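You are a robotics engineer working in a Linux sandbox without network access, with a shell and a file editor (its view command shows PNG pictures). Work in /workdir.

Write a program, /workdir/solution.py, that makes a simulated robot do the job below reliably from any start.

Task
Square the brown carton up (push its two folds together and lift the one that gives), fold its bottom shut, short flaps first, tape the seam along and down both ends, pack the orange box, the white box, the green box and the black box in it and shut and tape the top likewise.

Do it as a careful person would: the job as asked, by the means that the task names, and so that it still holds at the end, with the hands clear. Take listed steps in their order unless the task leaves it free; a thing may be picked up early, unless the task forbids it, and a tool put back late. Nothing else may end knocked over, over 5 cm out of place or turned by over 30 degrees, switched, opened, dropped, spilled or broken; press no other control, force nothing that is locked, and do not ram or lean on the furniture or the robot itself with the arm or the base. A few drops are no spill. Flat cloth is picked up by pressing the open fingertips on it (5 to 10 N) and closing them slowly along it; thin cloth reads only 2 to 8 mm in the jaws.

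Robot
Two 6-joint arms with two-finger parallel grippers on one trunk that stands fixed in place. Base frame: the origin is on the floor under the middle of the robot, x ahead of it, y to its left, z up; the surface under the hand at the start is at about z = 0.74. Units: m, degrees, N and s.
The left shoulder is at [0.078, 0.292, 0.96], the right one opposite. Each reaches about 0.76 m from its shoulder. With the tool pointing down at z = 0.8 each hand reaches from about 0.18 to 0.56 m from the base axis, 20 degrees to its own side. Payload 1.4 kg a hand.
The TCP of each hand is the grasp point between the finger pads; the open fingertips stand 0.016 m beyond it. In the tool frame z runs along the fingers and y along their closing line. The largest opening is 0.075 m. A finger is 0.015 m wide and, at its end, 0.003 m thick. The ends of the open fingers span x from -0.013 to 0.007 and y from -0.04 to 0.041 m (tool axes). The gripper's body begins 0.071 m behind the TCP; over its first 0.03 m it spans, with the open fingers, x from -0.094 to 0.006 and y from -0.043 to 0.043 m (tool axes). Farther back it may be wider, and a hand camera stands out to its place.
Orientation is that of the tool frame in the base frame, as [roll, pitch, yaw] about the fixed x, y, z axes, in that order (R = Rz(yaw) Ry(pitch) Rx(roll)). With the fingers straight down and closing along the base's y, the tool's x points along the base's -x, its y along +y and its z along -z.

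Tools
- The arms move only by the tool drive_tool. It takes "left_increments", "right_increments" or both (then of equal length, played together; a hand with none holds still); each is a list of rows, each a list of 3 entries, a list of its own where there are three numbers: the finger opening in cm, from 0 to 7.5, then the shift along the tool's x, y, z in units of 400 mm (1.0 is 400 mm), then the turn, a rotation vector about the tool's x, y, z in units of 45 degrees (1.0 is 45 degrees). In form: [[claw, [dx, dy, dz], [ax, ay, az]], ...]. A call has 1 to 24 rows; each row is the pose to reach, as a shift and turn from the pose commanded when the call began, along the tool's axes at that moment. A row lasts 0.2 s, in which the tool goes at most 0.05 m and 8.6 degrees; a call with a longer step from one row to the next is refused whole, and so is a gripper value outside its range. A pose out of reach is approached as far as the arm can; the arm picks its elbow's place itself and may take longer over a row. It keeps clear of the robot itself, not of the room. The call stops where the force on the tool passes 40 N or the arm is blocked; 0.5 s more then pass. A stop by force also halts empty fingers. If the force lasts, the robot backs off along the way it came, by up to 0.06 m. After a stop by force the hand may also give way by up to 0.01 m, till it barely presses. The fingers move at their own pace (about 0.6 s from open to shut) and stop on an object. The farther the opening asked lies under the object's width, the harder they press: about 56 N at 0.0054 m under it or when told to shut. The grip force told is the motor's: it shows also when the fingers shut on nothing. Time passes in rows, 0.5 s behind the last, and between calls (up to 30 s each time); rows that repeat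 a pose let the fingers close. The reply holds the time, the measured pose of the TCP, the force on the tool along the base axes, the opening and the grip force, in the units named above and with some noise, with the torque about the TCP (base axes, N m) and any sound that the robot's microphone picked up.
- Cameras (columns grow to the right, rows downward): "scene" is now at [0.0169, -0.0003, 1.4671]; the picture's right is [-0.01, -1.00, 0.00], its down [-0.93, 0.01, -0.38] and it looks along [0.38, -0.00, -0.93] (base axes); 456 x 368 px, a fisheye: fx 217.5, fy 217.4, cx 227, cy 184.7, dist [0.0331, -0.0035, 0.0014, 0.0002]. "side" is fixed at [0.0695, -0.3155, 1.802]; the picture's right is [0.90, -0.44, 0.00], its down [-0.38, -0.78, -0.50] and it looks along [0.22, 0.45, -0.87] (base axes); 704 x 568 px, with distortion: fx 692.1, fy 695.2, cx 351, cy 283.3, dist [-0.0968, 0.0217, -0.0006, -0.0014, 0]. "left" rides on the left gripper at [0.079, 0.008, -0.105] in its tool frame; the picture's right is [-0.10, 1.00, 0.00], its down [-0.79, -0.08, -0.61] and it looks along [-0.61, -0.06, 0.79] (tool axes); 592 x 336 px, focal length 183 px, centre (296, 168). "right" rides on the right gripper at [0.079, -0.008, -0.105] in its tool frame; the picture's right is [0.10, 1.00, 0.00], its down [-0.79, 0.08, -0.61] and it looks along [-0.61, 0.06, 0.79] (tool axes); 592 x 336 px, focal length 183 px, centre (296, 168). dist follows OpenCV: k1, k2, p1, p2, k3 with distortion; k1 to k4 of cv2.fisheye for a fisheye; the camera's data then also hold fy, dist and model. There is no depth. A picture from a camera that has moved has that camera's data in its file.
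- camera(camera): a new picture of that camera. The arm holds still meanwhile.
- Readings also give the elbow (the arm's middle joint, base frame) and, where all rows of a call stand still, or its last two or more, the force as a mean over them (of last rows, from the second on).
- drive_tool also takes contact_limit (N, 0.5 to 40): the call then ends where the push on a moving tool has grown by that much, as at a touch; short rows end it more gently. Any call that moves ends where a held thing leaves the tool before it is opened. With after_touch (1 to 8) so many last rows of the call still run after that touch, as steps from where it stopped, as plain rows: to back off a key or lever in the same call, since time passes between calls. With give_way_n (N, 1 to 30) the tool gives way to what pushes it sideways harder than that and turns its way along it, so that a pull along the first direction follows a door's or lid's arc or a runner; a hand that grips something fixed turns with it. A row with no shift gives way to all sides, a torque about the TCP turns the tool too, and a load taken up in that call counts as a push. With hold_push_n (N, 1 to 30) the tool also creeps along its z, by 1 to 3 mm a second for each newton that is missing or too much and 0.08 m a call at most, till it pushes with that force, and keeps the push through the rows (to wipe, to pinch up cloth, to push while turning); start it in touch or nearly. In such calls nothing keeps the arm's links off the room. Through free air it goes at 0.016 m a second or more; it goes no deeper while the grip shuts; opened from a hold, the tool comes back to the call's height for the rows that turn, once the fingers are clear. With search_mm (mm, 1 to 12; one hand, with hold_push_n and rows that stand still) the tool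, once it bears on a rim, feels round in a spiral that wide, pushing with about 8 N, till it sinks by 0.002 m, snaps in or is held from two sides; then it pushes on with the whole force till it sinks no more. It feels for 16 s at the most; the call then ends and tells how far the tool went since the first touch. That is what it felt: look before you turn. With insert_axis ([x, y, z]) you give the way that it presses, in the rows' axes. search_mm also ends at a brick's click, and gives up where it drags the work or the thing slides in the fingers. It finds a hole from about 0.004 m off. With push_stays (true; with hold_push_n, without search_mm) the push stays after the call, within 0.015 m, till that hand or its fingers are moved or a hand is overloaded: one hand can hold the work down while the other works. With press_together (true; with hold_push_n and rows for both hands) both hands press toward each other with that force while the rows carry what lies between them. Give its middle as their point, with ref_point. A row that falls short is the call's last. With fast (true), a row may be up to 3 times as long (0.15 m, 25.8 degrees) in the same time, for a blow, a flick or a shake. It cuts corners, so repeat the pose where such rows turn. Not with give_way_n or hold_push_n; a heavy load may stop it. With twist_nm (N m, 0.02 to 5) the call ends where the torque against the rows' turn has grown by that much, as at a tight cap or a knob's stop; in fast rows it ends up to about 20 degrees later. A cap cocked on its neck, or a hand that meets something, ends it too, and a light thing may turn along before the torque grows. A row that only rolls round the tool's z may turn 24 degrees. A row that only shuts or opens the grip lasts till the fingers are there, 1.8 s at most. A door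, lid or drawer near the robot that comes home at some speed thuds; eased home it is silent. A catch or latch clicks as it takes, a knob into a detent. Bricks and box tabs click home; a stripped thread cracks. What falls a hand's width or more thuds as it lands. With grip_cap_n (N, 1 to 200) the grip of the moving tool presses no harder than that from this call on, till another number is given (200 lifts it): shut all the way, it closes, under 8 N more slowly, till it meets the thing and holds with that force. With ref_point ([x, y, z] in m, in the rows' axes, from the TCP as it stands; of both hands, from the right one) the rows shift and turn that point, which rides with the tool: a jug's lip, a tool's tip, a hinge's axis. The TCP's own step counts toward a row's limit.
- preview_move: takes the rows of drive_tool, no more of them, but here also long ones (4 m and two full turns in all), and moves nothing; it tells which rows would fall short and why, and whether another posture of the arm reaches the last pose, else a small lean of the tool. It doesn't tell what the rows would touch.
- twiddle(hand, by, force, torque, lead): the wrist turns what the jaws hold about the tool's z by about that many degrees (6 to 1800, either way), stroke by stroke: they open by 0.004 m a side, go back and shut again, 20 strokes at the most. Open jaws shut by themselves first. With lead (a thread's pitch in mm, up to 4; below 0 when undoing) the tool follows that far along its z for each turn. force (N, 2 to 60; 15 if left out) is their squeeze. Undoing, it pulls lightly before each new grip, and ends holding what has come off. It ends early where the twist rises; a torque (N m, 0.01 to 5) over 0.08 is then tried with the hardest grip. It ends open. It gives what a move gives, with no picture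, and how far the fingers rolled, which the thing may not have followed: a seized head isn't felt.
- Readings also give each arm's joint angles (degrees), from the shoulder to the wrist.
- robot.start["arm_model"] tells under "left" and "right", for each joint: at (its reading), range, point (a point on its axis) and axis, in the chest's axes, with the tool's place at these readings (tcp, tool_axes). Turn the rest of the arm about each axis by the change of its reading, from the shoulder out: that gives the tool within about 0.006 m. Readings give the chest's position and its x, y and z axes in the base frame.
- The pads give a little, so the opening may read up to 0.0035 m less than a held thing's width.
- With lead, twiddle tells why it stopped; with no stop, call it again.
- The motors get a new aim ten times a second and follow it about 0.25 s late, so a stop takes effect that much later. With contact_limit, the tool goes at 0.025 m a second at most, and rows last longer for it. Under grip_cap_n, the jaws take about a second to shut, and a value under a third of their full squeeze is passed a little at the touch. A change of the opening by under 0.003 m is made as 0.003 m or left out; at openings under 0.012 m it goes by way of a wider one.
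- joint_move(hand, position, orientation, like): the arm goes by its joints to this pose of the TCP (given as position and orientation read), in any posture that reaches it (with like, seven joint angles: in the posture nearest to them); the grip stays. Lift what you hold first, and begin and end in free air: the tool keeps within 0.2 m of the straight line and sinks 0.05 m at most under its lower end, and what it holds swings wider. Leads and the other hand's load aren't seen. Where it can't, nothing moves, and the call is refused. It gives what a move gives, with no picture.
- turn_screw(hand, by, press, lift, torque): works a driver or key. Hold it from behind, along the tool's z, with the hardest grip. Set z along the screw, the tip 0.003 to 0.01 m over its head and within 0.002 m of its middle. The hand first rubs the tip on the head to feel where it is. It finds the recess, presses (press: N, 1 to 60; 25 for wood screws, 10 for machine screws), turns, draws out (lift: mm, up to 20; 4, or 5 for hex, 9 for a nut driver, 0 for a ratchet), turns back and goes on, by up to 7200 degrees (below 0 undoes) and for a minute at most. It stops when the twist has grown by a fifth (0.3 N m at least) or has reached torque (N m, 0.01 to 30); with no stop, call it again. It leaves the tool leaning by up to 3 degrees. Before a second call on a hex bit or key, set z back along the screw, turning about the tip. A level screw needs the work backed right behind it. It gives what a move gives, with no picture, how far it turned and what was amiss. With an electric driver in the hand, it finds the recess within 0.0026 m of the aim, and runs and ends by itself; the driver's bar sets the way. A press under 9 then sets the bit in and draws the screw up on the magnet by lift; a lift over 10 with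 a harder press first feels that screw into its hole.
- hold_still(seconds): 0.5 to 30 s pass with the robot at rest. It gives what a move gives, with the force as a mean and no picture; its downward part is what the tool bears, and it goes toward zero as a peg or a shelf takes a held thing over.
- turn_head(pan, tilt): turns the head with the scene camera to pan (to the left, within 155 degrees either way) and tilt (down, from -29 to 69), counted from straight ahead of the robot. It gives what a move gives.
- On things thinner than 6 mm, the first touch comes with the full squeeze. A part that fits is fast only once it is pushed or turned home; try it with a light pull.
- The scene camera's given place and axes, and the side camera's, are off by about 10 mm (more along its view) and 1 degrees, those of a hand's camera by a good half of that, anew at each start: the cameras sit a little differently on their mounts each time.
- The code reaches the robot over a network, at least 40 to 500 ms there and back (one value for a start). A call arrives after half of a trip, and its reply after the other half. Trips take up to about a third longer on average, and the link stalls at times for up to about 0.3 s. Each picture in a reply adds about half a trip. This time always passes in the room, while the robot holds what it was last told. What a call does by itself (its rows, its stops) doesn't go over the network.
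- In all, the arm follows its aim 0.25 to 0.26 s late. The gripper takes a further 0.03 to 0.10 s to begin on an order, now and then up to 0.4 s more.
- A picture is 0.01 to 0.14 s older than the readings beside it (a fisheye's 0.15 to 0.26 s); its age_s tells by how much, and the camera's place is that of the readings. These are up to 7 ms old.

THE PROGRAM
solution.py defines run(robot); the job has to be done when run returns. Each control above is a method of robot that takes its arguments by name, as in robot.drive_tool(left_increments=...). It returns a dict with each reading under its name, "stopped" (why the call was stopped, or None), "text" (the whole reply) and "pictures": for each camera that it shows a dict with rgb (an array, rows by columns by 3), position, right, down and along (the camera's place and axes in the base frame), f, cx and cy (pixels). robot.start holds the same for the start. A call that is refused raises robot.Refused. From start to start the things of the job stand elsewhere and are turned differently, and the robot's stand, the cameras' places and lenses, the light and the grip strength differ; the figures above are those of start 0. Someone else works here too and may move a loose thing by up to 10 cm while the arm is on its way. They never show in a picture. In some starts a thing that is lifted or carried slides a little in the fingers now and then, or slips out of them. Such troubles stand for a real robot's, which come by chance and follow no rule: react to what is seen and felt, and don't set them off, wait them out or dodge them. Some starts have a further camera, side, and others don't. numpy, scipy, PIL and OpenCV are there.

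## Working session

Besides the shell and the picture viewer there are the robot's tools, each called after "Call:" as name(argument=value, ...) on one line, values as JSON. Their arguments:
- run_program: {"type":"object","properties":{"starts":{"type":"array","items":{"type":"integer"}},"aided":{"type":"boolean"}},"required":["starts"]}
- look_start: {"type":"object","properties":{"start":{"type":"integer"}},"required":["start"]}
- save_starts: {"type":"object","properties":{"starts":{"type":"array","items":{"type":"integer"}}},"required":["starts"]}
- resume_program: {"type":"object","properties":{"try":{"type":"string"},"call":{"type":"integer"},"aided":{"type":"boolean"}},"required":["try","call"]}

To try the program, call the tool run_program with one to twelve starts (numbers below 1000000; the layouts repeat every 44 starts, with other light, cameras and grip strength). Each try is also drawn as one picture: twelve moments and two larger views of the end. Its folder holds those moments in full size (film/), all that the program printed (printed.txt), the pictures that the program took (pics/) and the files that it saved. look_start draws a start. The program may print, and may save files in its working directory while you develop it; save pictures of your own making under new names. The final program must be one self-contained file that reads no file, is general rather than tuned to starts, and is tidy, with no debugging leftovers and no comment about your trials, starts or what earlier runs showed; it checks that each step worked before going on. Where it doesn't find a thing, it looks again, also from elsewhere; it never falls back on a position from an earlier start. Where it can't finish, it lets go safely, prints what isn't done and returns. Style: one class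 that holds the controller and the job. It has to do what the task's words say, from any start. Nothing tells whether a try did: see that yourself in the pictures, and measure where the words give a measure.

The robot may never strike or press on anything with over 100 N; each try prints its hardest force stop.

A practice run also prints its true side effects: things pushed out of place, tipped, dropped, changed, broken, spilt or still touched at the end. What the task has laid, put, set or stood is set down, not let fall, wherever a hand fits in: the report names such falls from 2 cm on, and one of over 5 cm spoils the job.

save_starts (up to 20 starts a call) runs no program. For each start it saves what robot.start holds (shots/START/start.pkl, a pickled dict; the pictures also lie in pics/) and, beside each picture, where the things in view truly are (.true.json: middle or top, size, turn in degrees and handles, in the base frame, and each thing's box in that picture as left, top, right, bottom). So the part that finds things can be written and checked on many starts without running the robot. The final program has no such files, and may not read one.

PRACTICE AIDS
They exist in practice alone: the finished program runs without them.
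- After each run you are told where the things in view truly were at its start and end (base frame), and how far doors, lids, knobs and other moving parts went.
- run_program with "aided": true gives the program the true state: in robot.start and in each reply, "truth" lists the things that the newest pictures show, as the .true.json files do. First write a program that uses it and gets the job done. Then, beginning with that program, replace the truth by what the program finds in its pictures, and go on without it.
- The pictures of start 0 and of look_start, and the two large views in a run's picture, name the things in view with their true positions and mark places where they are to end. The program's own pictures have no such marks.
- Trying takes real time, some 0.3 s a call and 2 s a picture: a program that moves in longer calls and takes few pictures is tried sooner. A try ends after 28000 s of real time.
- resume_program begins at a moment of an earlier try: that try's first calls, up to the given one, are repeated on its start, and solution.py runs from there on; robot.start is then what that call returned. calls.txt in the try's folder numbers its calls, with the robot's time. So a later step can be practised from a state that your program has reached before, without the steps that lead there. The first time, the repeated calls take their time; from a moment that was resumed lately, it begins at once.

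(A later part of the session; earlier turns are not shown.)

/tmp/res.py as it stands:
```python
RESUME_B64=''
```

```bash
cd /workdir && cat src/d_makeup.py
```

```text
    # ---- Squaring the carton up and standing it on end ----

    def at_fold(self, hand, flat, inset, height, force=(0, 0), lean=25, along=0, roll=0):
        """The aim for shut fingers at their side of the flat carton; the force is given inward and upward."""
        frame, side = rot(Z, flat[2]), SIDE[hand]
        point = vec(*flat[:2], self.floor[hand] + height) + frame @ (along, side * (HALF_FLAT - inset), 0)
        return self.poke(hand, point, facing(hand, lean, 0, flat[2], roll),
                         frame @ (0, -side * force[0], force[1]), tip_on)

    def sole(self, hand):
        """The height of the lowest corner of the shut fingers."""
        position, axes = self.pose(hand)
        return position[2] - tip_on(0 * Z, axes)[0][2]

    def flank(self, flat, heights, **style):
        """Sets the shut fingers down beside the folds, feels for the table and takes them to some heights over it."""
        def beside(gap, height=None):
            return {hand: self.at_fold(hand, flat, -gap, height or heights[hand], **style) for hand in HANDS}
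        self.floor = dict.fromkeys(HANDS, TABLE)
        self.swing(**beside(0.018, 0.1))
        self.settle(**beside(0.018, 0.016), tries=1)
        self.move(**beside(0.018, -0.008), step=0.004, hold=2)
        touched = {hand: self.sole(hand) + 0.001 for hand in HANDS}
        self.floor = dict(touched)
        for gap in (0.018, 0.013, 0.009, 0.006):
            self.move(**beside(gap), hold=1)
            errors = {hand: touched[hand] + heights[hand] - self.sole(hand) for hand in HANDS}
            self.floor = {hand: self.floor[hand] + 0.7 * errors[hand] for hand in HANDS}

    def shift_flat(self, flat, goal):
        """Slides the flat carton to another (x, y, yaw) between the fingertips."""
        nearest = flat[0] - HALF_FLAT * abs(np.sin(np.radians(flat[2])))
        style = dict(lean=15, along=0.085 if nearest < 0.29 else 0)

        def stage(place, inset, force, height=0.002):
            return {hand: self.at_fold(hand, place, inset, height, (force, 0), **style) for hand in HANDS}
        self.flank(flat, dict.fromkeys(HANDS, 0.002), **style)
        self.follow([stage(flat, 0, 2), stage(flat, 0, 7)], step=0.004, hold=1)
        self.follow([stage(place, 0, 7) for place in np.linspace(flat, goal, 7)[1:]], step=0.012, hold=1)
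        self.follow([stage(goal, 0, 0), stage(goal, -0.012, 0, 0.004)], step=0.006)
        self.follow([stage(goal, -0.02, 0, 0.1)])

    def open_flat(self, flat, most):
        """Pushes the folds together with up to most newtons and leads the right one up, over and back to square."""
        def left(force, lean=25):
            return self.at_fold(LEFT, flat, -0.003, 0.002, (force, -0.15 * force), lean)

        def right(angle, force):
            cos, sin = np.cos(np.radians(angle)), np.sin(np.radians(angle))
            out = np.interp(angle, (30, 90, 145), (WIDTH, 0.118, 0.108))
            if angle < 90:
                return self.at_fold(RIGHT, flat, WIDTH * (1 - cos), 0.002 + WIDTH * (sin - 1) + out,
                                    (force, force * WIDTH * sin / (LENGTH + WIDTH * cos)))
            return self.at_fold(RIGHT, flat, WIDTH - 0.002 - out * cos, 0.002 + out * sin, (force * sin, force * cos))

        def lifted(force, height=0.035):
            return self.at_fold(RIGHT, flat, -0.002, height, (force, force * (height - 0.005) / 0.32))

        self.flank(flat, {LEFT: 0.002, RIGHT: 0.005})
        self.move([left(1), left(8)], [lifted(1, 0.005), lifted(8, 0.005)], step=0.006, hold=1)
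        for forces in ((8, 12), (16, 20), (25, most)):
            self.move([left(force) for force in forces], [lifted(force) for force in forces], step=0.008, hold=2)
            self.show(forces)
        arc = ((17, 12, 25), (22, 8, 25), (35, 6, 28), (45, 4, 31), (60, 3, 35))
        self.follow([{LEFT: left(force, lean), RIGHT: right(angle, force)} for angle, force, lean in arc], step=0.01, hold=1)
        self.show(np.linalg.norm(self.tip(LEFT) - self.tip(RIGHT)))
        self.move([left(3, 40)], [right(angle, 3) for angle in (75, 90, 100, 110)], step=0.01, hold=1)
        self.move([self.at_fold(LEFT, flat, -0.05, 0.05, lean=40), self.at_fold(LEFT, flat, -0.09, 0.2)], step=0.03)
        for angle in (120, 128, 133, 137, 141):
            self.move(right=right(angle, 3), step=0.008, hold=2)
            if angle > 130 and np.linalg.norm(self.force(RIGHT)) > 12:
                break
        self.wait(20)
        self.move(right=[self.at_fold(RIGHT, flat, WIDTH - 0.002 - 0.097 * np.cos(angle), 0.002 + 0.097 * np.sin(angle))
                         for angle in np.radians(range(135, 69, -13))], step=0.01)
        self.move(right=self.at_fold(RIGHT, flat, 0.06, 0.2))

    def square_up(self):
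        """Brings the flat carton to the middle, clear of the gun, and opens it into a tube."""
        for _ in range(3):
            flat = self.find_flat()
            goal = vec(np.clip(flat[0], 0.35, 0.43), self.spot[1] - 0.05, 0)
            if np.all(np.abs(flat - goal) < (0.02, 0.025, 8)):
                break
            self.shift_flat(flat, goal)
            self.park(*HANDS)
        self.open_flat(flat, 30)
        self.park(*HANDS)

    def find_carton(self, stance, flaps=(0, 0, 0, 0)):
        """Finds the carton where it stands, on_flaps or upright, with its upper flaps at some angles."""
        place = self.seek('carton', lambda view: fit_carton(view, lambda *x: stance(*x, 90, flaps), self.spot, 0.14, 36))
        print('   truly', self.truly())
        self.carton = vec(*place[:2], TABLE + HINGES[0] + (FLAP if stance is on_flaps else CARD / 4)), rot(Z, place[2])
        return self.carton

    def flap_hold(self, yaw, tilt):
        """The left hand's axes on the far-left long flap of a carton whose seam has some yaw."""
        return facing(LEFT, 20, tilt, yaw + 90, -90)

    def stand_up(self, tube, spot):
        """Lifts the lying tube by its upper bottom flap, so that it hangs bottom up, and stands it on a spot."""
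        x, y, yaw = tube
        frame = rot(Z, yaw)
        wall = vec(x, y, TABLE + 0.006 + WIDTH)
        grasp = wall + frame @ (0.025 - HINGES[0] - FLAP, 0.01, 0)
        axes = self.flap_hold(yaw - 90, 50)
        before = grasp - 0.03 * axes[:, 2]
        self.swing(left=(before + 0.07 * Z, axes, OPEN))
        self.move([(before, axes), (grasp, axes)], step=0.02, hold=1)
        rise = frame @ (0.01, 0, 0.034)
        self.move([(grasp + rise * share, axes, OPEN * (1 - share)) for share in np.arange(1, 7) / 6], hold=3)
        self.show(('grasped', self.opening(LEFT)))
        end = vec(*spot[:2], 0) + rot(Z, spot[2]) @ (0.012, WIDTH / 2 + 0.003, 0)
        start = (grasp + rise) * (1, 1, 0)
        self.move([(start + (end - start) * share + height * Z, self.flap_hold(yaw - 90 + (spot[2] + 90 - yaw) * turn, tilt))
                   for share, turn, height, tilt in ((0, 0, 0.965, 45), (0.15, 0, 1.0, 30), (0.45, 0.2, 1.005, 12),
                                                     (0.85, 0.7, 0.99, -3), (1, 1, 0.975, -8))], step=0.02, hold=1)
        self.move((end + 0.955 * Z, self.flap_hold(spot[2], -7)), step=0.006)
        print('lowered', self.lower(LEFT, 0.021))
        self.show('down')
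        self.grip(LEFT, 4)
        self.move(self.shifted(LEFT, -0.07 * self.aim[LEFT][1][:, 2]))

    def turn_over(self, carton, spot):
        """Pinches the long walls off centre, lifts till the carton swings round, and rolls it onto its bottom."""
        back, above = 0.045, 0.078
        half, height = LENGTH / 2 + CARD, 2 * HINGES[0] + CARD / 2 + FLAP

        def stage(place, x, z, gap=0, force=0):
            frame = rot(Z, place[2])
            return {hand: self.poke(hand, vec(*place[:2], TABLE) + frame @ (x, side * (WIDTH / 2 + 0.008 + gap), z),
                                    facing(hand, 42, 15, place[2] + 20 * side), frame @ (0, -side * force, 0.06 * force))
                    for hand, side in SIDE.items()}
        start = vec(*carton[0][:2], bearing(carton[1][:, 0]))
        self.swing(**stage(start, -back, 0.2, 0.04))
        self.move(**stage(start, -back, height - above, 0.025))
        self.settle(**stage(start, -back, height - above, 0.008))
        self.follow([stage(start, -back, height - above, force=force) for force in (1, 5)], step=0.004, hold=1)
        radius = np.hypot(half + back, above)
        for x, z in ((-back + 0.01, 0.12), (-back + 0.02, 0.15), (-back + 0.02, radius + 0.015)):
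            self.follow([stage(start, x, z, force=5)], step=0.01, hold=1)
        self.follow([stage(spot, -half - 0.015, radius + 0.015, force=5)], step=0.015, hold=2)
        for part in np.split(np.linspace(-5, 90 - bearing((half + back, above)), 9), 3):
            self.follow([stage(spot, radius * np.sin(angle) - half, radius * np.cos(angle) - 0.005, force=5)
                         for angle in np.radians(part)], step=0.008, hold=1)
            self.show(part[-1])
        self.follow([stage(spot, back, above - 0.003, force=1), stage(spot, back, above, 0.012),
                     stage(spot, back, above + 0.02, 0.04)], step=0.008)
        self.follow([stage(spot, back, 0.22, 0.05)])

    # ---- Flaps ----

    def at_flap(self, hand, carton, wall, angle, axes, force=0, out=0.05, off=0.003, along=0, down=0):
        """The aim for a fingertip that presses on the outside of an upper flap, folded in by an angle."""
        centre, frame = carton
        normal = frame @ rot(Z, 90 * wall) @ -Y
        hinge = centre + normal * ((WIDTH, LENGTH)[wall % 2] + CARD) / 2 + HINGES[wall] * Z
        fold = rot(np.cross(Z, normal), -angle)
        point = hinge + fold @ (out * Z + off * normal) + along * frame[:, wall % 2]
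        return self.poke(hand, point, axes, -force * fold @ normal - down * Z)

    def at_far_flap(self, carton, angle, force=0, **where):
        axes = facing(RIGHT, np.interp(angle, (100, 135, 165), (25, 12, -3)), 12, bearing(carton[1][:, 1]))
        return self.at_flap(RIGHT, carton, 1, angle, axes, force, along=-0.02, **where)

    def at_long_flap(self, hand, carton, angle, force=0, out=0.048, off=0.004, **where):
        wall, skew = (2, 10) if hand == LEFT else (0, 0)
        axes = facing(hand, np.interp(angle, (10, 90), (65, 28)), 15, bearing(carton[1][:, 0]) + skew)
        return self.at_flap(hand, carton, wall, angle, axes, force, out, off, **where)

    def push_short_flaps(self, stage, seconds):
        """Folds both short flaps at once through stage(angle, force), and holds them at the end."""
        self.swing(**stage(0, out=0.11, off=0.035))
        self.move(**stage(0, off=0.02))
        self.settle(**stage(0, off=0.009))
        self.follow([stage(angle, np.interp(angle, (0, 25, 120, 165), (0, 2.5, 2.5, 4))) for angle in range(0, 166, 15)],
                    step=0.007, hold=1)
        self.show('short')
        self.wait(seconds)

    def fold_short_flaps(self, carton):
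        """Folds both short flaps in, and far enough down that they stay level."""
        def stage(angle, force=0, **where):
            axes = facing(LEFT, np.interp(angle, (100, 135, 165), (28, 15, 0)), 15, bearing(carton[1][:, 1]), -35)
            return {LEFT: self.at_flap(LEFT, carton, 3, angle, axes, force, along=-0.008, **where),
                    RIGHT: self.at_far_flap(carton, angle, force, **where)}
        self.push_short_flaps(stage, 3)
        self.follow([stage(angle) for angle in range(150, 59, -15)], step=0.012)
        self.move(**stage(60, out=0.07, off=0.09))

    def push_long_flaps(self, carton, hands, down=0):
        """Folds the long flaps of some hands flat; a hand that works alone also bears down, so as not to tip the carton."""
        def stage(angle, force=0, **where):
            return {hand: self.at_long_flap(hand, carton, angle, force, **where) for hand in hands}
        self.swing(**stage(0, out=0.13, off=0.05))
        self.move(**stage(0, off=0.03))
        self.settle(**stage(0, off=0.012))
        for group in (((0, 0), (5, 2), (12, 4), (20, 6)), ((30, 6), (45, 5)), ((60, 5), (75, 5), (92, 6))):
            self.follow([stage(angle, force, down=down * force) for angle, force in group], step=0.006, hold=1)
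            self.show(group[-1])

    def release_long_flaps(self, carton):
        self.wait(8)
        self.follow([{hand: self.at_long_flap(hand, carton, angle) for hand in HANDS} for angle in (90, 75, 60, 45, 30)],
                    step=0.01)
        self.move(**{hand: self.at_long_flap(hand, carton, 30, out=0.09, off=0.05) for hand in HANDS})
        self.park(*HANDS)

    def fold_bottom(self):
        self.fold_short_flaps(self.find_carton(on_flaps))
        self.park(*HANDS)
        self.push_long_flaps(self.find_carton(on_flaps, (0, 95, 0, 95)), HANDS)
        self.release_long_flaps(self.carton)

    def fold_top(self):
        """The boxes stop the near short flap from taking a set, so the left hand holds it down for the first long flap."""
        carton = self.find_carton(upright)
        axes = facing(LEFT, 0, 45, bearing(carton[1][:, 0]))

        def near(angle, force=0, **where):
            return self.at_flap(LEFT, carton, 3, min(angle, 98), axes, force, along=0.022, **where)
        self.push_short_flaps(lambda *push, **where: {LEFT: near(*push, **where),
                                                      RIGHT: self.at_far_flap(carton, *push, **where)}, 4)
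        self.move(near(98, 10), [self.at_far_flap(carton, angle) for angle in range(150, 59, -15)], step=0.012)
        self.move(right=self.at_far_flap(carton, 60, out=0.07, off=0.09))
        self.show('held'); self.look('side'); self.mark('topshort')
        self.push_long_flaps(carton, [RIGHT], 0.5)
        self.look('side')
        self.move([near(98), near(90, off=0.03), near(90, out=0.02, off=0.11)], step=0.015)
        self.show('off')
        self.push_long_flaps(carton, [LEFT], 0.5)
        self.look('side')
        self.release_long_flaps(carton)
```

```bash
cd /workdir && cat src/e_tape.py
```

```text
    # ---- The tape gun ----

    GUN_HOLDS = {LEFT: (vec(-0.05, -0.017, -0.002), rot(Y, -27) @ DOWN), RIGHT: (vec(-0.092, -0.017, 0.002), np.eye(3))}

    def with_gun(self, hand, point, frame, at=ROLLER):
        """The pose of a hand whose gun has some axes, and one of its points at a place."""
        grasp, axes = self.gun_hold[hand]
        return point + frame @ (grasp - at), frame @ axes

    def in_tool(self, hand, point):
        """A point of the gun in the frame of the hand that holds it."""
        grasp, axes = self.gun_hold[hand]
        return (point - grasp) @ axes

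    def gun_pose(self, hand):
        position, axes = self.pose(hand)
        return placed(self.in_tool(hand, 0 * Z), position, axes), axes @ self.gun_hold[hand][1].T

    def bear_gun(self, hand):
        self.burden = {other: (GUN_WEIGHT * Z, self.in_tool(hand, GUN_MIDDLE)) if other == hand else None
                       for other in HANDS}

    def find_gun(self):
        def find(view):
            place, score = locate(view, gun_lying, 'red', (0.44, 0.3, 0), 0.25, 50)
            print('   gun', place, round(score, 2), (self.T('red tape gun') or {}).get('centre'))
            return place if score > 0.45 else None
        self.gun_place = self.seek('tape gun', find)

    def at_lying_gun(self):
        return self.with_gun(LEFT, vec(*self.gun_place[:2], TABLE + GUN[2] / 2), rot(Z, self.gun_place[2]), 0 * Z)

    def take_gun(self):
        """Picks the gun up with the left hand."""
        self.gun_hold = dict(self.GUN_HOLDS)
        self.find_gun()
        position, axes = self.at_lying_gun()
        self.swing(left=(position + 0.15 * Z + 0.02 * axes[:, 0] * (-1, -1, 0), axes, 6), hold=2)
        view = self.look(LEFT)
        self.gun_place, counts = fit_outline(lambda x: (gun_lying(*x), [view]), self.gun_place, (0.01, 0.01, 4), 'red', (14, 6, 3))
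        print('   gun', self.gun_place, counts, self.T('red tape gun'))
        position, axes = self.at_lying_gun()
        self.move((position - 0.05 * axes[:, 2], axes))
        self.settle((position, axes))
        self.grip(LEFT, 0)
        print('gun width', self.opening(LEFT))
        self.bear_gun(LEFT)
        self.move([(position + height * Z, axes) for height in (0.01, 0.05, 0.2)], step=0.025)

    def put_gun_back(self):
        position, axes = self.at_lying_gun()
        self.swing(left=(position + 0.16 * Z, axes))
        self.move((position + 0.04 * Z, axes))
        self.settle((position + 0.018 * Z, axes), tries=2)
        self.move((position - 0.003 * Z, axes), step=0.004, hold=1)
        self.bear_gun(None)
        self.move((position, axes), hold=2)
        self.grip(LEFT, 6)
        self.move([(position - 0.05 * axes[:, 2], axes), (position - 0.05 * axes[:, 2] + 0.1 * Z, axes)])

    def hand_over(self, giver, taker):
        """Passes the gun from one hand to the other in the air, by its handle."""
        self.gun_hold[taker] = self.GUN_HOLDS[taker]
        point, frame = vec(0.38, 0.03, 1.15), rot(Z, -12) @ rot(Y, 40) @ np.c_[X, -Z, Y]
        poses = {hand: self.with_gun(hand, point, frame, vec(-0.07, -0.017, 0)) for hand in HANDS}
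        back = {hand: (position - 0.075 * axes[:, 2], axes, OPEN) for hand, (position, axes) in poses.items()}
        self.swing(**{giver: poses[giver], taker: (back[taker][0] - 0.04 * back[taker][1][:, 2], *back[taker][1:])})
        self.settle(**{giver: poses[giver], taker: back[taker]}, tries=2)
        self.settle(**{taker: self.with_gun(taker, *self.gun_pose(giver), 0 * Z)})
        self.grip(taker, 0)
        print('gun width', self.opening(taker)); self.gun_show(giver)
        self.bear_gun(taker)
        self.move(**{giver: (*poses[giver], 0), taker: poses[taker]}, hold=1)
        self.grip(giver, OPEN)
        self.move(**{giver: back[giver]})
        self.move(**{giver: self.shifted(giver, 0.08 * SIDE[giver] * Y)})

    def at_seam(self, carton, point, lean, force=0 * Z):
        """The right hand's aim for the roller at a point of the carton's frame, with the gun leaning ahead."""
        centre, frame = carton
        pose = self.with_gun(RIGHT, centre + frame @ point, frame @ rot(Y, lean) @ np.c_[-Z, -X, Y])
        return self.pushing(RIGHT, pose, frame @ force, self.in_tool(RIGHT, ROLLER))

    def sight_gun(self):
        """Measures how the gun's handle sits in the right hand."""
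        views = [self.look('scene'), self.look(RIGHT)]
        grasp, axes = self.GUN_HOLDS[RIGHT]

        def handle(x):
            self.gun_hold[RIGHT] = grasp + (x[0], 0, x[1]), rot(Y, x[2]) @ axes
            return gun_solids(*self.gun_pose(RIGHT))[:1], views[:1]
        x, counts = fit_outline(handle, np.zeros(3), (0.008, 0.008, 4), 'red', (8, 4, 2))
        self.gun_show(RIGHT); handle(0 * x); self.gun_show(RIGHT)
        handle(x)
        print('   hold', x, counts)
        self.bear_gun(RIGHT)

    def roller(self, carton):
        """Where the roller is in the carton's frame."""
        return (placed(ROLLER, *self.gun_pose(RIGHT)) - carton[0]) @ carton[1]

    def on_lid(self, carton, x, y, height, force=0, lean=41):
        """The aim for the left hand's shut fingers, their sloping backs lying across the seam and pressing down."""
        centre, frame = carton
        point = centre + frame @ (x, y, HINGES[0] + CARD / 2 + height)
        axes = facing(LEFT, lean, 6, bearing(frame[:, 0]), 90)
        return (*self.pushing(LEFT, tip_on(point, axes), -force * Z), 0)

    def hold_flaps(self, carton):
        """Presses both long flaps down on the far half of the seam."""
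        self.swing(left=self.on_lid(carton, 0.055, -0.024, 0.1))
        self.settle(self.on_lid(carton, 0.055, -0.024, 0.05), tries=2)
        self.move([self.on_lid(carton, 0.055, y, height, force) for y, height, force in
                   ((-0.024, 0.036, 2), (-0.022, 0.02, 7), (-0.019, 0.008, 10), (-0.018, 0, 12))], step=0.008, hold=1)

    def brace(self, carton):
        """Takes the left hand off the seam and presses on the carton beside it."""
        self.move([self.on_lid(carton, 0.055, -0.018, 0), self.on_lid(carton, 0.055, -0.01, 0.03),
                   self.on_lid(carton, 0.03, 0.045, 0.03, lean=43)], step=0.015)
        self.settle(self.on_lid(carton, 0.01, 0.045, 0.012, lean=43), tries=2)
        self.move([self.on_lid(carton, 0.01, 0.045, 0, force, 43) for force in (0, 12)], step=0.006, hold=1)

    def draw(self, carton, x, z, ahead=0, down=0):
        """Aims the roller at a point of the seam's plane with some force; tells the (x, z) that it has got to."""
        self.steer -= 0.6 * self.roller(carton)[1]
        lean = np.interp(x, (-0.04, 0.08), (15, 42))
        self.move(right=self.at_seam(carton, vec(x, self.steer, z), lean, vec(ahead, 0, -down)), step=0.008, hold=1)
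        x, y, z = self.roller(carton)
        self.trace.append((self.robot.n, *(vec(x, y, z) * 1000).round(), *(self.force(RIGHT) @ carton[1]).round()))
        if abs(y) > 0.025:
            raise Failure('the roller left the seam')
        return x, z

    def start_tape(self, carton):
        """Sticks the tape on the near end and draws it up, round the edge and a third of the way along."""
        end, top = ROLLER_WAY
        self.move(right=[self.at_seam(carton, point, 15) for point in (vec(-0.15, -0.05, 0.06), vec(-0.135, 0, -0.015))])
        self.settle(right=self.at_seam(carton, vec(-end - 0.012, 0, 0), 15))
        self.steer = 0; self.trace = []
        self.draw(carton, -end, 0, 2)
        for height in np.arange(0, 0.04, 0.009):
            self.draw(carton, -end, height, 5)
        for height in np.arange(0.04, top + 0.02, 0.004):
            x, z = self.draw(carton, -end, height, 3.3 + 100 * max(height - top, 0))
            if x > 0.016 - end:
                break
        else:
            raise Failure('the roller is caught at the near end')
        for x in (x - 0.004, *np.arange(x + 0.01, -0.025, 0.015)):
            self.draw(carton, x, top, down=7)

    def finish_tape(self, carton):
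        """Draws the tape on to the far edge and down that end."""
        end, top = ROLLER_WAY
        for x in np.linspace(self.roller(carton)[0], 0.085, 7)[1:]:
            self.draw(carton, x, top, down=7)
        for x in np.arange(0.09, end + 0.02, 0.005):
            x, z = self.draw(carton, x, top, down=6)
            if z < top - 0.014:
                break
        else:
            raise Failure('the roller is caught at the far end')
        self.draw(carton, end, z, -2.5, 0.5)
        for height in np.linspace(z, 0, 4):
            self.draw(carton, end, height, -5, 0.5)

    def cut_tape(self, carton):
        """Stands the gun up off the far end, which parts the tape, and takes both hands away."""
        self.move(right=self.at_seam(carton, vec(0.125, 0, 0), 42), step=0.008)
        self.move(right=[self.at_seam(carton, vec(x, 0, z), lean) for x, z, lean in (
            (0.14, 0, 35), (0.15, 0.02, 25), (0.16, 0.05, 15), (0.16, 0.09, 10), (0.14, 0.13, 10))], step=0.015)
        self.move(self.shifted(LEFT, 0.08 * Z))

    def tape_seam(self, stance):
        """Tapes the seam on top of the carton, along and down both ends."""
        self.take_gun(); self.mark('gun')
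        self.hand_over(LEFT, RIGHT); self.mark('handed')
        aside = self.true_pose(LEFT, self.PARKED), self.at_seam((self.carton[0] * (1, 1, 0) + 0.851 * Z, self.carton[1]), vec(0, -0.25, 0.15), 10)
        self.swing(*aside, hold=2)
        self.sight_gun()
        self.hold_flaps(self.find_carton(stance, (52, 95, 52, 95)))
        self.show('hold'); self.look(LEFT)
        carton = self.find_carton(stance, (90, 95, 90, 95)); self.mark('held')
        self.swing(right=self.at_seam(carton, vec(-0.13, -0.1, 0.13), 15), hold=2)
        self.look('scene'); self.gun_show(RIGHT)
        try:
            self.start_tape(carton)
            self.brace(carton); self.show('brace')
            self.finish_tape(carton); self.mark('down')
        finally:
            print(' '.join('%d,%d,%d/%d,%d,%d' % t[1:] + '*' * (t[0] in vars(self.robot).get('rips', [])) for t in self.trace))
        self.cut_tape(carton)
        self.swing(*aside, hold=2)
        self.look('scene'); self.show(); self.mark('taped')
        self.hand_over(RIGHT, LEFT)
        self.park(RIGHT)
        self.put_gun_back()
        self.park(LEFT); self.mark('back')
```

```bash
cd /workdir && cat src/f_boxes.py src/z_end.py
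```

```text
    # ---- The boxes. A box's place is its (x, y, yaw, underside). ----

    def find_row(self, view):
        """Places for the boxes side by side, on a bare stretch of the bench to the right of the mat."""
        places = level_grid(0.36, -0.48, TABLE, 80, 0.005)
        bare = is_colour(cv2.blur(sample(view['rgb'], project(view, places)), (3, 3)), 'grey')
        free = (cv2.blur(bare.astype(np.float32), (79, 25)) > 0.99) & (np.abs(places[..., 0] - 0.36) < 0.07)
        if not free.any():
            raise Failure('there is no room for the boxes')
        x, y, _ = min(places[free], key=lambda place: 3 * abs(place[0] - 0.41) + abs(place[1] + 0.42))
        return [vec(x, y + 0.115 - 0.08 * i, 0, TABLE) for i in range(len(BOXES))]

    def find_box(self, colour, view, guess, reach):
        """A box's place in a picture, within some reach of a guess, or None. The white one stands out by its top only."""
        found, score = locate(view, functools.partial(box_solids, base=guess[3]), colour, guess, reach, 90,
                              slice(1 if colour == 'white' else 2))
        self.box_show(colour, view, found, score)
        if score < 0.55:
            return None
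        on_flat = self.flat is not None and np.all(np.abs(((found - self.flat) * (1, 1, 0)) @ rot(Z, self.flat[2])) < FLAT / 2)
        return vec(*found[:2], guess[2] + wrap(found[2] - guess[2], 180), TABLE + on_flat * FLAT[2])

    def find_boxes(self, colours):
        """Finds boxes, by preference near where they were last."""
        def find(colour, view):
            places = [(self.boxes[colour], 0.14)] if colour in self.boxes else []
            found = (self.find_box(colour, view, *place) for place in places + [(vec(0.48, -0.03, 0, TABLE), 0.32)])
            return next((place for place in found if place is not None), None)
        view = self.look('scene')
        for colour in colours:
            place = find(colour, view)
            self.boxes[colour] = self.seek(colour + ' box', functools.partial(find, colour)) if place is None else place

    def take_stock(self):
        """Finds the things on the bench, and chooses where the boxes are to wait and where the carton is to stand."""
        self.find_flat()
        self.find_gun()
        self.find_boxes(BOXES)
        view = self.look('scene')
        tote, score = locate(view, functools.partial(box_solids, size=TOTE), 'blue', (0.5, -0.32, 0), 0.15, 10)
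        beyond = max(place[0] for place in self.boxes.values()) + 0.07
        self.fixtures = [((beyond + 0.5, 0, 0, TABLE), np.ones(3))] + [((*tote, TABLE), TOTE)] * int(score > 0.4)
        self.row = self.find_row(view)
        self.spot = vec(0.39, np.clip(self.gun_place[1] - 0.335, -0.05, 0.04), -26)

    def obstacles(self, without=None):
        things = [(place, BOX) for colour, place in self.boxes.items() if colour != without] + self.fixtures
        return things + [((*self.gun_place, TABLE), GUN)] + [((*self.flat, TABLE), FLAT)] * (self.flat is not None)

    def at_box(self, box, tilt, lean=0, back=0, height=0.014):
        """The pose of a hand that holds a box across, with its fingertips some way back from the box's middle."""
        frame = rot(Z, box[2])
        return tip_at(vec(*box[:2], box[3] + height) - back * frame[:, 0], frame @ rot(Y, -tilt) @ rot(X, lean) @ DOWN)

    def plan_grasp(self, colour, hands):
        """The best (cost, hand, box, tilt, lean, back, height) for picking a box up, or None if no hand can."""
        plans, obstacles = [], self.obstacles(colour)
        for hand, end, lean, tilt, back in itertools.product(hands, (0, 180), (0, -8, 8), range(0, 53, 4), (0, 0.012, 0.024, 0.034)):
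            box = self.boxes[colour] + (0, 0, end, 0)
            hold = tilt, lean, back - 0.0002 * tilt, 0.014 + 0.001 * max(tilt - 44, 0)
            pose = self.at_box(box, *hold)
            margin = min(self.margin(hand, (pose[0] + rise * Z, pose[1])) for rise in (0, 0.05))
            if margin > 1 and (gap := clearance(pose, 0.066, obstacles)) > 0.002:
                cost = (tilt / 50 + abs(lean) / 6 + 60 * back + (hand == LEFT) + max(1 - margin / 8, 0) * 3
                        + max(0.008 - gap, 0) * 400)
                plans.append((cost, hand, box, *hold))
        return min(plans, key=lambda plan: plan[0], default=None)

    def plan_turn(self, colour):
        """The best (cost, hand, poses) for drawing a box's near end round till it points at a hand, or None."""
        x, y, yaw, base = self.boxes[colour]
        plans, obstacles = [], self.obstacles(colour)
        for hand in HANDS:
            heading = bearing(vec(x, y) - arm_base(hand)[:2])
            for askew in wrap(yaw - heading, 180) + vec(0, -180, 180):
                if not 12 < abs(askew) < 115:
                    continue
                frame, side = rot(Z, heading + askew), np.sign(askew)
                pivot = vec(x, y, base + BOX[2] - 0.01) + 0.021 * frame[:, 0]
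                for tilt, roll in itertools.product(range(10, 58, 4), (0, 90 * side * SIDE[hand])):
                    axes = facing(hand, 0, tilt, heading, roll)
                    overhang = 0.01 * np.tan(np.radians(tilt + (14 if roll else 0)))

                    def finger(turn, gap):
                        out = BOX[1] / 2 + 0.006 + gap + overhang * abs(np.sin(np.radians(askew - turn)))
                        return (*tip_on(pivot + rot(Z, -turn) @ frame @ (-0.047, -side * out, 0), axes), 0)
                    poses = [finger(0, 0.006)] + [finger(turn, 0) for turn in np.linspace(0, askew - 5 * side, 8)]
                    margin = min(self.margin(hand, (poses[0][0] + rise * Z, axes)) for rise in (0, 0.04))
                    margin = min(margin, *(self.margin(hand, pose) for pose in poses))
                    if margin > 0 and (gap := min(clearance(pose, 0, obstacles) for pose in poses)) > 0:
                        reach = np.hypot(x - arm_base(hand)[0], y - arm_base(hand)[1])
                        cost = tilt / 30 + abs(askew) / 60 + 20 * reach + max(1 - margin / 8, 0) * 2 + max(0.008 - gap, 0) * 400
                        plans.append((cost, hand, poses))
        return min(plans, key=lambda plan: plan[0], default=None)

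    def above(self, hand, pose):
        """A pose high over another, from which the hand can swing clear of what lies on the bench."""
        return self.reaching(hand, lambda axes: (pose[0] + 0.12 * Z - 0.04 * pose[1][:, 2] * (1, 1, 0), axes), pose[1])

    def descend(self, hand, pose, gap):
        """Comes down from above to a pose, with a stop a gap short of it to get the position right."""
        self.move(**{hand: (pose[0] + (gap + 0.025) * Z, pose[1])})
        self.settle(**{hand: (pose[0] + gap * Z, pose[1])}, tolerance=0.002, tries=2)
        self.move(**{hand: pose[:2]}, step=0.007, hold=1)

    def withdraw(self, hand):
        self.move(**{hand: [self.shifted(hand, 0.05 * Z), self.above(hand, self.aim[hand])]}, step=0.03)

    def turn_box(self, hand, poses):
        self.swing(**{hand: (*self.above(hand, poses[0]), 0)})
        self.descend(hand, poses[0], 0.018)
        self.move(**{hand: poses}, step=0.006, hold=1)
        self.withdraw(hand)

    def holds_box(self, hand):
        return abs(self.opening(hand) - BOX[1] + 0.001) < 0.006

    def pick_box(self, colour, hand, box, *hold):
        """Picks a box up, after a last look at it from close by; tells if the hand holds it."""
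        self.swing(**{hand: (*self.above(hand, self.at_box(box, *hold)), 6.6)}, hold=2)
        seen = self.find_box(colour, self.look(hand), box, 0.03)
        if seen is None or np.linalg.norm(seen[:2] - box[:2]) > 0.015 or abs(seen[2] - box[2]) > 14:
            return False
        self.descend(hand, self.at_box(seen, *hold), 0.027)
        self.grip(hand, 0)
        print('  pick', colour, hand, np.round(hold, 3), self.opening(hand))
        if not self.holds_box(hand):
            self.grip(hand, OPEN)
            self.withdraw(hand)
            return False
        self.move(**{hand: self.shifted(hand, 0.07 * Z)}, step=0.025)
        return True

    def set_box_down(self, colour, hand, places, tilt, lean, back, height):
        """Carries the held box, low and on the near side of the bench, to the best of some places and sets it down."""
        def merit(place):
            pose = self.at_box(place, tilt, 0, back, height)
            return min(self.margin(hand, pose) / 20, clearance(pose, 0.062, self.obstacles(colour)) / 0.01)
        place = max(places, key=merit)
        position, axes = self.at_box(place, tilt, 0, back, height - 0.001)
        self.swing(**{hand: (vec(position[0], np.clip(position[1], -0.14, 0.14), position[2] + 0.075), axes)})
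        self.move(**{hand: (position + 0.075 * Z, axes)})
        self.descend(hand, (position, axes), 0.012)
        self.grip(hand, 6.2, 3)
        self.withdraw(hand)
        self.boxes[colour] = place

    def recover_box(self, colour, hand):
        """Lets go after a carry that was cut short, and notes where the box has to be looked for."""
        if self.holds_box(hand):
            self.lower(hand, 0.2, 6, 0.005)
        self.boxes[colour] = vec(*self.tip(hand)[:2], 0, TABLE)
        self.grip(hand, OPEN)
        self.withdraw(hand)

    def move_box(self, colour, hand, box, tilt, *hold):
        """Takes a box to the row, or to the top of the flat carton if it needs a better grasp; tells if it is in the row."""
        to_row = hand == RIGHT and tilt < 38
        if to_row:
            places = [slot for slot in self.row if all(np.linalg.norm(slot[:2] - other[:2]) > 0.06
                                                       for name, other in self.boxes.items() if name != colour)]
        else:
            frame, room = rot(Z, self.flat[2])[:2, :2], FLAT[:2] / 2 - 0.055
            relay = self.flat[:2] + frame @ np.clip(((0.38, -0.02) - self.flat[:2]) @ frame, -room, room)
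            places = [vec(*relay, yaw, TABLE + FLAT[2]) for yaw in range(-40, 31, 10)]
        try:
            if self.pick_box(colour, hand, box, tilt, *hold):
                self.set_box_down(colour, hand, places or self.row, tilt, *hold)
                return to_row
        except Stopped:
            self.recover_box(colour, hand)
        return False

    def line_boxes_up(self):
        """Clears the boxes off the mat into a row on the right, within reach for packing."""
        waiting = list(BOXES)
        for _ in range(24):
            self.find_boxes(waiting)
            relayed = [colour for colour in waiting if self.boxes[colour][3] > TABLE or self.boxes[colour][1] < -0.25]
            plans = {colour: plan for colour in relayed if (plan := self.plan_grasp(colour, [RIGHT]))}
            plans = plans or {colour: plan for colour in waiting if (plan := self.plan_grasp(colour, HANDS))}
            if plans:
                colour = min(plans, key=lambda colour: plans[colour][0])
                if self.move_box(colour, *plans[colour][1:]):
                    waiting.remove(colour)
            else:
                turns = [plan for plan in map(self.plan_turn, waiting) if plan]
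                if not turns:
                    raise Failure(f'the {waiting[0]} box is out of reach')
                print('  turn')
                self.turn_box(*min(turns, key=lambda plan: plan[0])[1:])
            self.park(*HANDS)
            if not waiting:
                self.fixtures = self.fixtures[1:]
                return
        raise Failure('the boxes could not be lined up')

    # Where the boxes go in the carton: along it, the height under them, and how far they lean as they are let go.
    BERTHS = ((-0.0625, 0.009, 18), (-0.001, 0.005, 0), (-0.064, 0.044, 20), (-0.001, 0.039, 0))

    def stow_box(self, carton, berth, hold):
        """Lowers the held box between the open flaps, across the carton, and lets it go where it touches down."""
        centre, frame = carton
        along, base, lean = berth
        place = centre * (1, 1, 0) + frame @ (along, -0.012, TABLE + base)
        position, axes = self.at_box(vec(*place[:2], bearing(frame[:, 1]), place[2]), *hold)
        edge, turn = place + BOX[1] / 2 * frame[:, 0], rot(frame[:, 1], lean)
        position, axes = edge + turn @ (position - edge), turn @ axes
        inward = 0.001 * lean * frame[:, 0]
        over = (position + inward) * (1, 1, 0) + (TABLE + 0.225) * Z
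        self.move(right=self.shifted(RIGHT, (over[2] - self.aim[RIGHT][0][2]) * Z))
        self.swing(right=(over, axes))
        self.settle(right=(over, axes), tolerance=0.002, tries=2)
        self.look('side')
        self.move(right=(position + inward + 0.06 * Z, axes), step=0.02)
        self.settle(right=(position + inward / 3 + 0.04 * Z, axes), tolerance=0.002, tries=2)
        self.move(right=(position + 0.014 * Z, axes), step=0.01)
        print('   touched', self.lower(RIGHT, 0.018, 5), (self.pose(RIGHT)[0] - position) @ frame)
        self.look('side')
        self.grip(RIGHT, 5.5, 3)
        self.move(right=[self.shifted(RIGHT, -0.04 * axes[:, 2]), (over - 0.03 * Z, axes)], step=0.015)

    def tidy_boxes(self, carton):
        """Pushes the boxes together toward the near end, out of the way of the far short flap."""
        centre, frame = carton
        axes = facing(RIGHT, 16, 10, bearing(frame[:, 1]))

        def finger(along, height, force=0):
            return self.poke(RIGHT, centre * (1, 1, 0) + frame @ (along, -0.02, TABLE + height), axes, -force * frame[:, 0])
        self.swing(right=finger(0.045, 0.2))
        self.move(right=[finger(0.042, 0.1), finger(0.042, 0.03)], step=0.02)
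        self.move(right=finger(0.016, 0.03), step=0.005, hold=1)
        self.show('tidy')
        self.move(right=[finger(0.035, 0.04), finger(0.04, 0.2)], step=0.02)

    def pack(self):
        self.flat, hold = None, (10, 0, 0.015, 0.019)
        for colour, berth in zip(BOXES, self.BERTHS):
            carton = self.find_carton(upright)
            self.find_boxes([colour])
            box = self.boxes[colour]
            self.pick_box(colour, RIGHT, vec(*box[:2], wrap(box[2], 180), box[3]), *hold)
            self.stow_box(carton, berth, hold)
            self.look(RIGHT); self.boxes_show()
            del self.boxes[colour]
            self.park(RIGHT); self.mark(colour)
        self.tidy_boxes(self.find_carton(upright))
        self.look(RIGHT); self.boxes_show()
        self.park(RIGHT)

def run(robot):
    CartonPacker(robot).run()
```

```bash
cd /workdir && cat dev/full.py dev/wrap.py dev/mk2.sh dev/last.sh dev/off.py dev/mockfull.py dev/mock.py
```

```text
def stand(b):
    b.stand_up(b.seek('tube',lambda v:fit_carton(v,lambda *x:lying(*x,90),(*b.spot[:2],0),0.14,24)),b.spot); b.park(*HANDS)
def over(b):
    b.turn_over(b.find_carton(on_flaps,(90,95,90,95)),b.spot); b.park(*HANDS)
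def main(b):
    steps=[('calibrated',b.calibrate),('stock',b.take_stock),('lined',b.line_boxes_up),('squared',b.square_up),('stood',lambda:stand(b)),('bottom',b.fold_bottom),
      ('tape1',lambda:b.tape_seam(on_flaps)),('over',lambda:over(b)),('packed',b.pack),('top',b.fold_top),('tape2',lambda:b.tape_seam(upright))]
    names=[n for n,_ in steps]; first=names.index(RESUME['step'])+1 if RESUME else 0
    for n,f in steps[first:]:
        f(); b.mark(n)
        if n==globals().get('LAST'): break
# ---- dev wrapper ----
import builtins,pickle,base64,json,time,traceback
np.set_printoptions(precision=4,suppress=True,linewidth=220)
_LOG=open('log.txt','w')
def print(*a): builtins.print(*a,file=_LOG,flush=True)
RESUME=pickle.loads(base64.b64decode(RESUME_B64)) if RESUME_B64 else None
V=vec
class Proxy:
    def __init__(p,robot):
        p.robot=robot; p.n=RESUME['n'] if RESUME else 0; p.f=open('states.pkl','wb'); p.Refused=robot.Refused; p.start=robot.start
        p.truth={}; p.note(robot.start); p.owner=None; p.j=open('calls.jsonl','w')
        if 'left_position' not in p.start: p.start=robot.hold_still(seconds=0.5); p.n+=1; p.note(p.start)
    def note(p,r):
        if r.get('truth'): p.truth={t['name']:t for t in r['truth']}
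    def dump(p,step=None):
        pickle.dump({'n':p.n,'step':step,'vars':{k:v for k,v in vars(p.owner).items() if k not in('robot','reading','views')}},p.f); p.f.flush()
    def __getattr__(p,name):
        def call(**kw):
            p.n+=1
            r=getattr(p.robot,name)(**kw); p.note(r)
            p.j.write(json.dumps({'n':p.n,'name':name,'r':{k:v for k,v in r.items() if k not in('pictures','text')}},default=str)+'\n'); p.j.flush()
            if 'rip' in str(r.get('heard')): p.rips=vars(p).get('rips',[])+[p.n]
            if r.get('stopped'): print('#%d STOPPED'%p.n,r['stopped'][:150])
            for k in r:
                if 'out of reach' in k or (k=='heard' and r[k]!='rip'): print('#%d'%p.n,k,str(r[k])[:150])
            return r
        return call
class Dev(CartonPacker):
    def __init__(s,robot):
        super().__init__(Proxy(robot)); s.robot.owner=s; s.views=[]
        if RESUME: vars(s).update(RESUME['vars'])
    def T(s,name): return s.robot.truth.get(name)
    def mark(s,name):
        s.robot.dump(name); print('== MARK',name,'call',s.robot.n,'t=%.0f'%s.reading['clock'])
    def play(s,rows,**kw):
        for h in rows:
            bad=min(min(*(q-RANGES[:,0]),*(RANGES[:,1]-q)) for q,c in rows[h])
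            if bad<0: print('!! joint limit',h,round(bad,1),[q.round() for q,c in rows[h] if min(*(q-RANGES[:,0]),*(RANGES[:,1]-q))==bad][0])
        try: super().play(rows,**kw)
        finally: s.robot.dump()
    def look(s,c):
        if c=='side':
            try: s.robot.camera(camera=c); s.robot.dump()
            except s.robot.Refused: pass
            return
        v=super().look(c); s.robot.dump()
        s.views.append(dict(v,rgb=v['rgb'].astype(np.uint8),n=s.robot.n,truth=dict(s.robot.truth))); return v
    def gun_show(s,h):
        g=s.T('red tape gun'); p,G=s.gun_pose(h)
        if g: print('   gun',h,p.round(4),'true-model (gun axes, mm)',((V(*g['centre'])-p)@G*1000).round(1),'handle',((V(*g['handles'][0])-p)@G*1000).round(1) if 'handles' in g else '')
    def box_show(s,c,v,p,sc):
        t=s.T(c+' box')
        if t:
            e=V(*(p[:2]-t['centre'][:2])*1000,wrap(p[2]-t['yaw'],180))
            if v['camera']!='scene' or np.abs(e).max()>7 or sc<0.65: print('   see',c,v['camera'],e.round(),round(sc,2),'tilt %s'%t['tilt'] if t['tilt'] else '')
        elif sc<0.65: print('   see',c,v['camera'],p,round(sc,2))
    def boxes_show(s):
        c,F=s.carton
        print('   in carton',*[(n,(((V(*t['centre'])-c*(1,1,0))@F-(0,0,0.757))*1000).round().tolist(),round(wrap(t['yaw']-bearing(F[:,1]),180)),t['tilt']) for n in BOXES if (t:=s.T(n+' box')) and t['centre'][1]>-0.2],s.truly())
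    def truly(s):
        w={n:s.T('brown carton '+n) for n in ('front wall','back wall','left wall','right wall')}; w['front wall']=w['front wall'] or s.T('brown carton')
        c=[(V(*w[a]['centre'])+w[b]['centre'])/2 for a,b in (('front wall','back wall'),('left wall','right wall')) if w[a] and w[b]]
        c0=s.T('brown carton') or {}; ax=(s.T('brown carton back bottom flap') or s.T('brown carton front top flap') or {}).get('axis',[1,0,0])
        return (np.mean(c,0) if c else None), round(wrap(bearing(ax),180),1), (w['left wall'] or w['right wall'] or {}).get('now')
    def show(s,t='',hands=HANDS):
        c=s.T('brown carton') or {}
        print('#%d'%s.robot.n,t,*[f"{h[0]}{s.tip(h).round(3)} F{s.force(h).round(1)}" for h in hands],' '.join(sorted(f"{x['name'][13:].replace(' flap','').replace(' bottom','B').replace(' top','T')}={x['now']:.0f}" for x in s.robot.truth.values() if 'now' in x and abs(x['now'])>2 and 'left wall' not in x['name'] and 'back wall' not in x['name'])),c.get('centre',''),c.get('yaw',''),c.get('tilt',''))
def run(robot):
    b=Dev(robot)
    try: main(b)
    except BaseException: print(traceback.format_exc())
    finally:
        b.robot.dump('end'); pickle.dump(b.views,open('views.pkl','wb'))
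#!/bin/bash
# usage: mk2.sh [run call|mark] < body (defines main(b))
cd /workdir
python3 - "$@" > /tmp/res.py <<'P'
import sys,pickle,base64,glob
b=''
if len(sys.argv)>2:
    d=glob.glob(f'/workdir/runs/{int(sys.argv[1]):03d}_*')[0]; f=open(d+'/states.pkl','rb'); got=None
    try:
        while True:
            x=pickle.load(f)
            if str(x['n'])==sys.argv[2] or x['step']==sys.argv[2]: got=x
    except EOFError: pass
    assert got; b=base64.b64encode(pickle.dumps(got)).decode(); print('resume',d.split('/')[-1],'call',got['n'],file=sys.stderr)
print('RESUME_B64=%r'%b)
P
cat /tmp/res.py src/[a-y]_*.py dev/wrap.py - > solution.py
python3 -m py_compile solution.py
#!/bin/bash
cd /workdir/runs; cd $(ls -d [0-8]* | tail -1); pwd; cut -c1-${1:-260} log.txt; tail -5 printed.txt; ls pics | grep png | grep -v ^000 | tail -${2:-12} | tr '\n' ' '; tail -1 calls.txt
# offline: exec the sources
import glob,pickle,sys,json
sys.path.insert(0,'/workdir/dev')
exec(''.join(open(f).read() for f in sorted(glob.glob('/workdir/src/[a-y]_*.py'))))
np.set_printoptions(precision=4,suppress=True,linewidth=220)
from tr import truth,flat_true
def save(p,im): cv2.imwrite(p,np.ascontiguousarray(np.clip(im,0,255).astype(np.uint8)[:,:,::-1]))
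class Fake:
    def __init__(s,st): s.start=pickle.load(open(f'/workdir/shots/{st}/start.pkl','rb'))
    def camera(s,camera): return s.start
def rundir(n): return glob.glob('/workdir/runs/'+('%03d_start%d'%n if isinstance(n,tuple) else f'{int(n):03d}_*'))[0]
def views(n):
    vs=pickle.load(open(rundir(n)+'/views.pkl','rb'))
    for v in vs: v['rgb']=balanced(v['rgb'])
    return vs
def state(n,call=None):
    f=open(rundir(n)+'/states.pkl','rb'); got=None
    try:
        while True:
            x=pickle.load(f)
            if call is None or x['n']==call or x['step']==call: got=x
    except EOFError: pass
    b=CartonPacker(Fake(int(rundir(n).split('start')[1])%44)); vars(b).update(got['vars']); return b
def draw(view,solids,k=2,colour=None,reach=3):
    im=view['rgb'].copy(); im[view['clear']==0]=im[view['clear']==0]*0.6+(60,0,60)
    im=cv2.resize(im,None,fx=k,fy=k,interpolation=cv2.INTER_CUBIC)
    if solids:
        w,n=outline(view,solids); px=project(view,w@np.concatenate(solids))
        off=find_edges(view,px,n,colour,reach) if colour and len(px) else np.zeros(len(px))
        for p,o in zip(px,off):
            cv2.circle(im,tuple(np.rint(((p+0.5)*k-0.5)*8).astype(int)),8,(255,255,0) if abs(o)<1.2 else (255,0,0),-1,shift=3)
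    return im
def tile(ims,c):
    h=max(i.shape[0] for i in ims); w=max(i.shape[1] for i in ims); r=-(-len(ims)//c); W=np.zeros((r*h,c*w,3),np.float32)
    for k,i in enumerate(ims): W[k//c*h:k//c*h+i.shape[0],k%c*w:k%c*w+i.shape[1]]=i
    return W
def remask(b,v):
    if v['camera'] in HANDS:
        h=v['camera']; sol=[block((0.1, y, 0.86), (0.16, y + 0.1, 0.9)) for y in np.arange(-0.4, 0.35, 0.1)]+[placed(s,*forward(h,v['joints'])) for s in hand_solids(0.075)[:3]]
    else: sol=[block((0.1, y, 0.86), (0.16, y + 0.1, 0.9)) for y in np.arange(-0.4, 0.35, 0.1)]
    v['clear']=v['clear']&(255-cv2.dilate(shadow(v,sol),np.ones((9,9),np.uint8)))

def cviews(r):
    b=state(r); return b,[b.corrected(v,b.arm_errors.get(v['camera']),b.mount_errors[v['camera']]) for v in views(r)]
exec(open('/workdir/dev/mock.py').read())
b=mocked(26); b.mark=b.boxes_show=lambda *a:0; b.robot.n=0
b.spot=vec(*map(float,sys.argv[1:4])) if len(sys.argv)>3 else vec(0.39,0,-26)
def fc(stance,fl=0): b.carton=vec(*b.spot[:2],0.851 if stance is on_flaps else 0.7875),rot(Z,b.spot[2]); return b.carton
b.find_carton=fc; b.lower=lambda *a:1
b.fold_bottom(); b.rep('bottom')
c=fc(upright)
for berth in b.BERTHS:
    b.move(right=b.at_box(vec(0.36,-0.4,0,0.8),10)); b.stow_box(c,berth,(10,0,0.015,0.019)); b.rep('stow')
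b.tidy_boxes(c); b.rep('tidy'); b.fold_top(); b.rep('top')
b.gun_hold=dict(b.GUN_HOLDS); b.bear_gun(RIGHT); b.trace=[]
for st in (on_flaps,upright):
    c=fc(st); b.hold_flaps(c); b.brace(c); b.rep('hold'); b.steer=0
    b.swing(right=b.at_seam(c,vec(-0.13,-0.1,0.13),15)); b.move(right=[b.at_seam(c,p,15) for p in (vec(-0.15,-0.05,0.06),vec(-0.135,0,-0.015))])
    for x,z,a,d in ((-0.111,0,5,0),(-0.111,0.06,5,0),(-0.1,0.06,0,7),(0,0.06,0,7),(0.08,0.06,0,7),(0.115,0.06,0,6),(0.111,0,-5,0)): b.move(right=b.at_seam(c,vec(x,0,z),np.interp(x,(-0.04,0.08),(15,42)),vec(a,0,-d)))
    b.cut_tape(c); b.rep('tape')
exec(open('/workdir/dev/off.py').read())
def mocked(st=26):
    b=CartonPacker(Fake(st)); b.low=[]
    def play(rows,**k):
        for h in rows:
            m=min(min(*(q-RANGES[:,0]),*(RANGES[:,1]-q),inverse(h,*forward(h,q))[1]) for q,c in rows[h]); b.low.append((round(m,1),h,rows[h][-1][0].round()))
            p,R=forward(h,rows[h][-1][0]); b.command[h]=(p,R)
            b.reading=dict(b.reading); b.reading[h+'_position']=p; b.reading[h+'_orientation']=Rotation.from_matrix(R).as_euler('xyz',degrees=True)
    b.play=play; b.show=b.gun_show=b.look=b.wait=lambda *a:None; b.park(*HANDS)
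    def rep(t): print(t,[min((x for x in b.low if x[1]==h),key=lambda x:x[0],default=None) for h in HANDS]); b.low.clear()
    b.rep=rep; return b
```

```bash
cd /workdir && dev/mk2.sh < dev/full.py && echo ok
```

```text
ok
```

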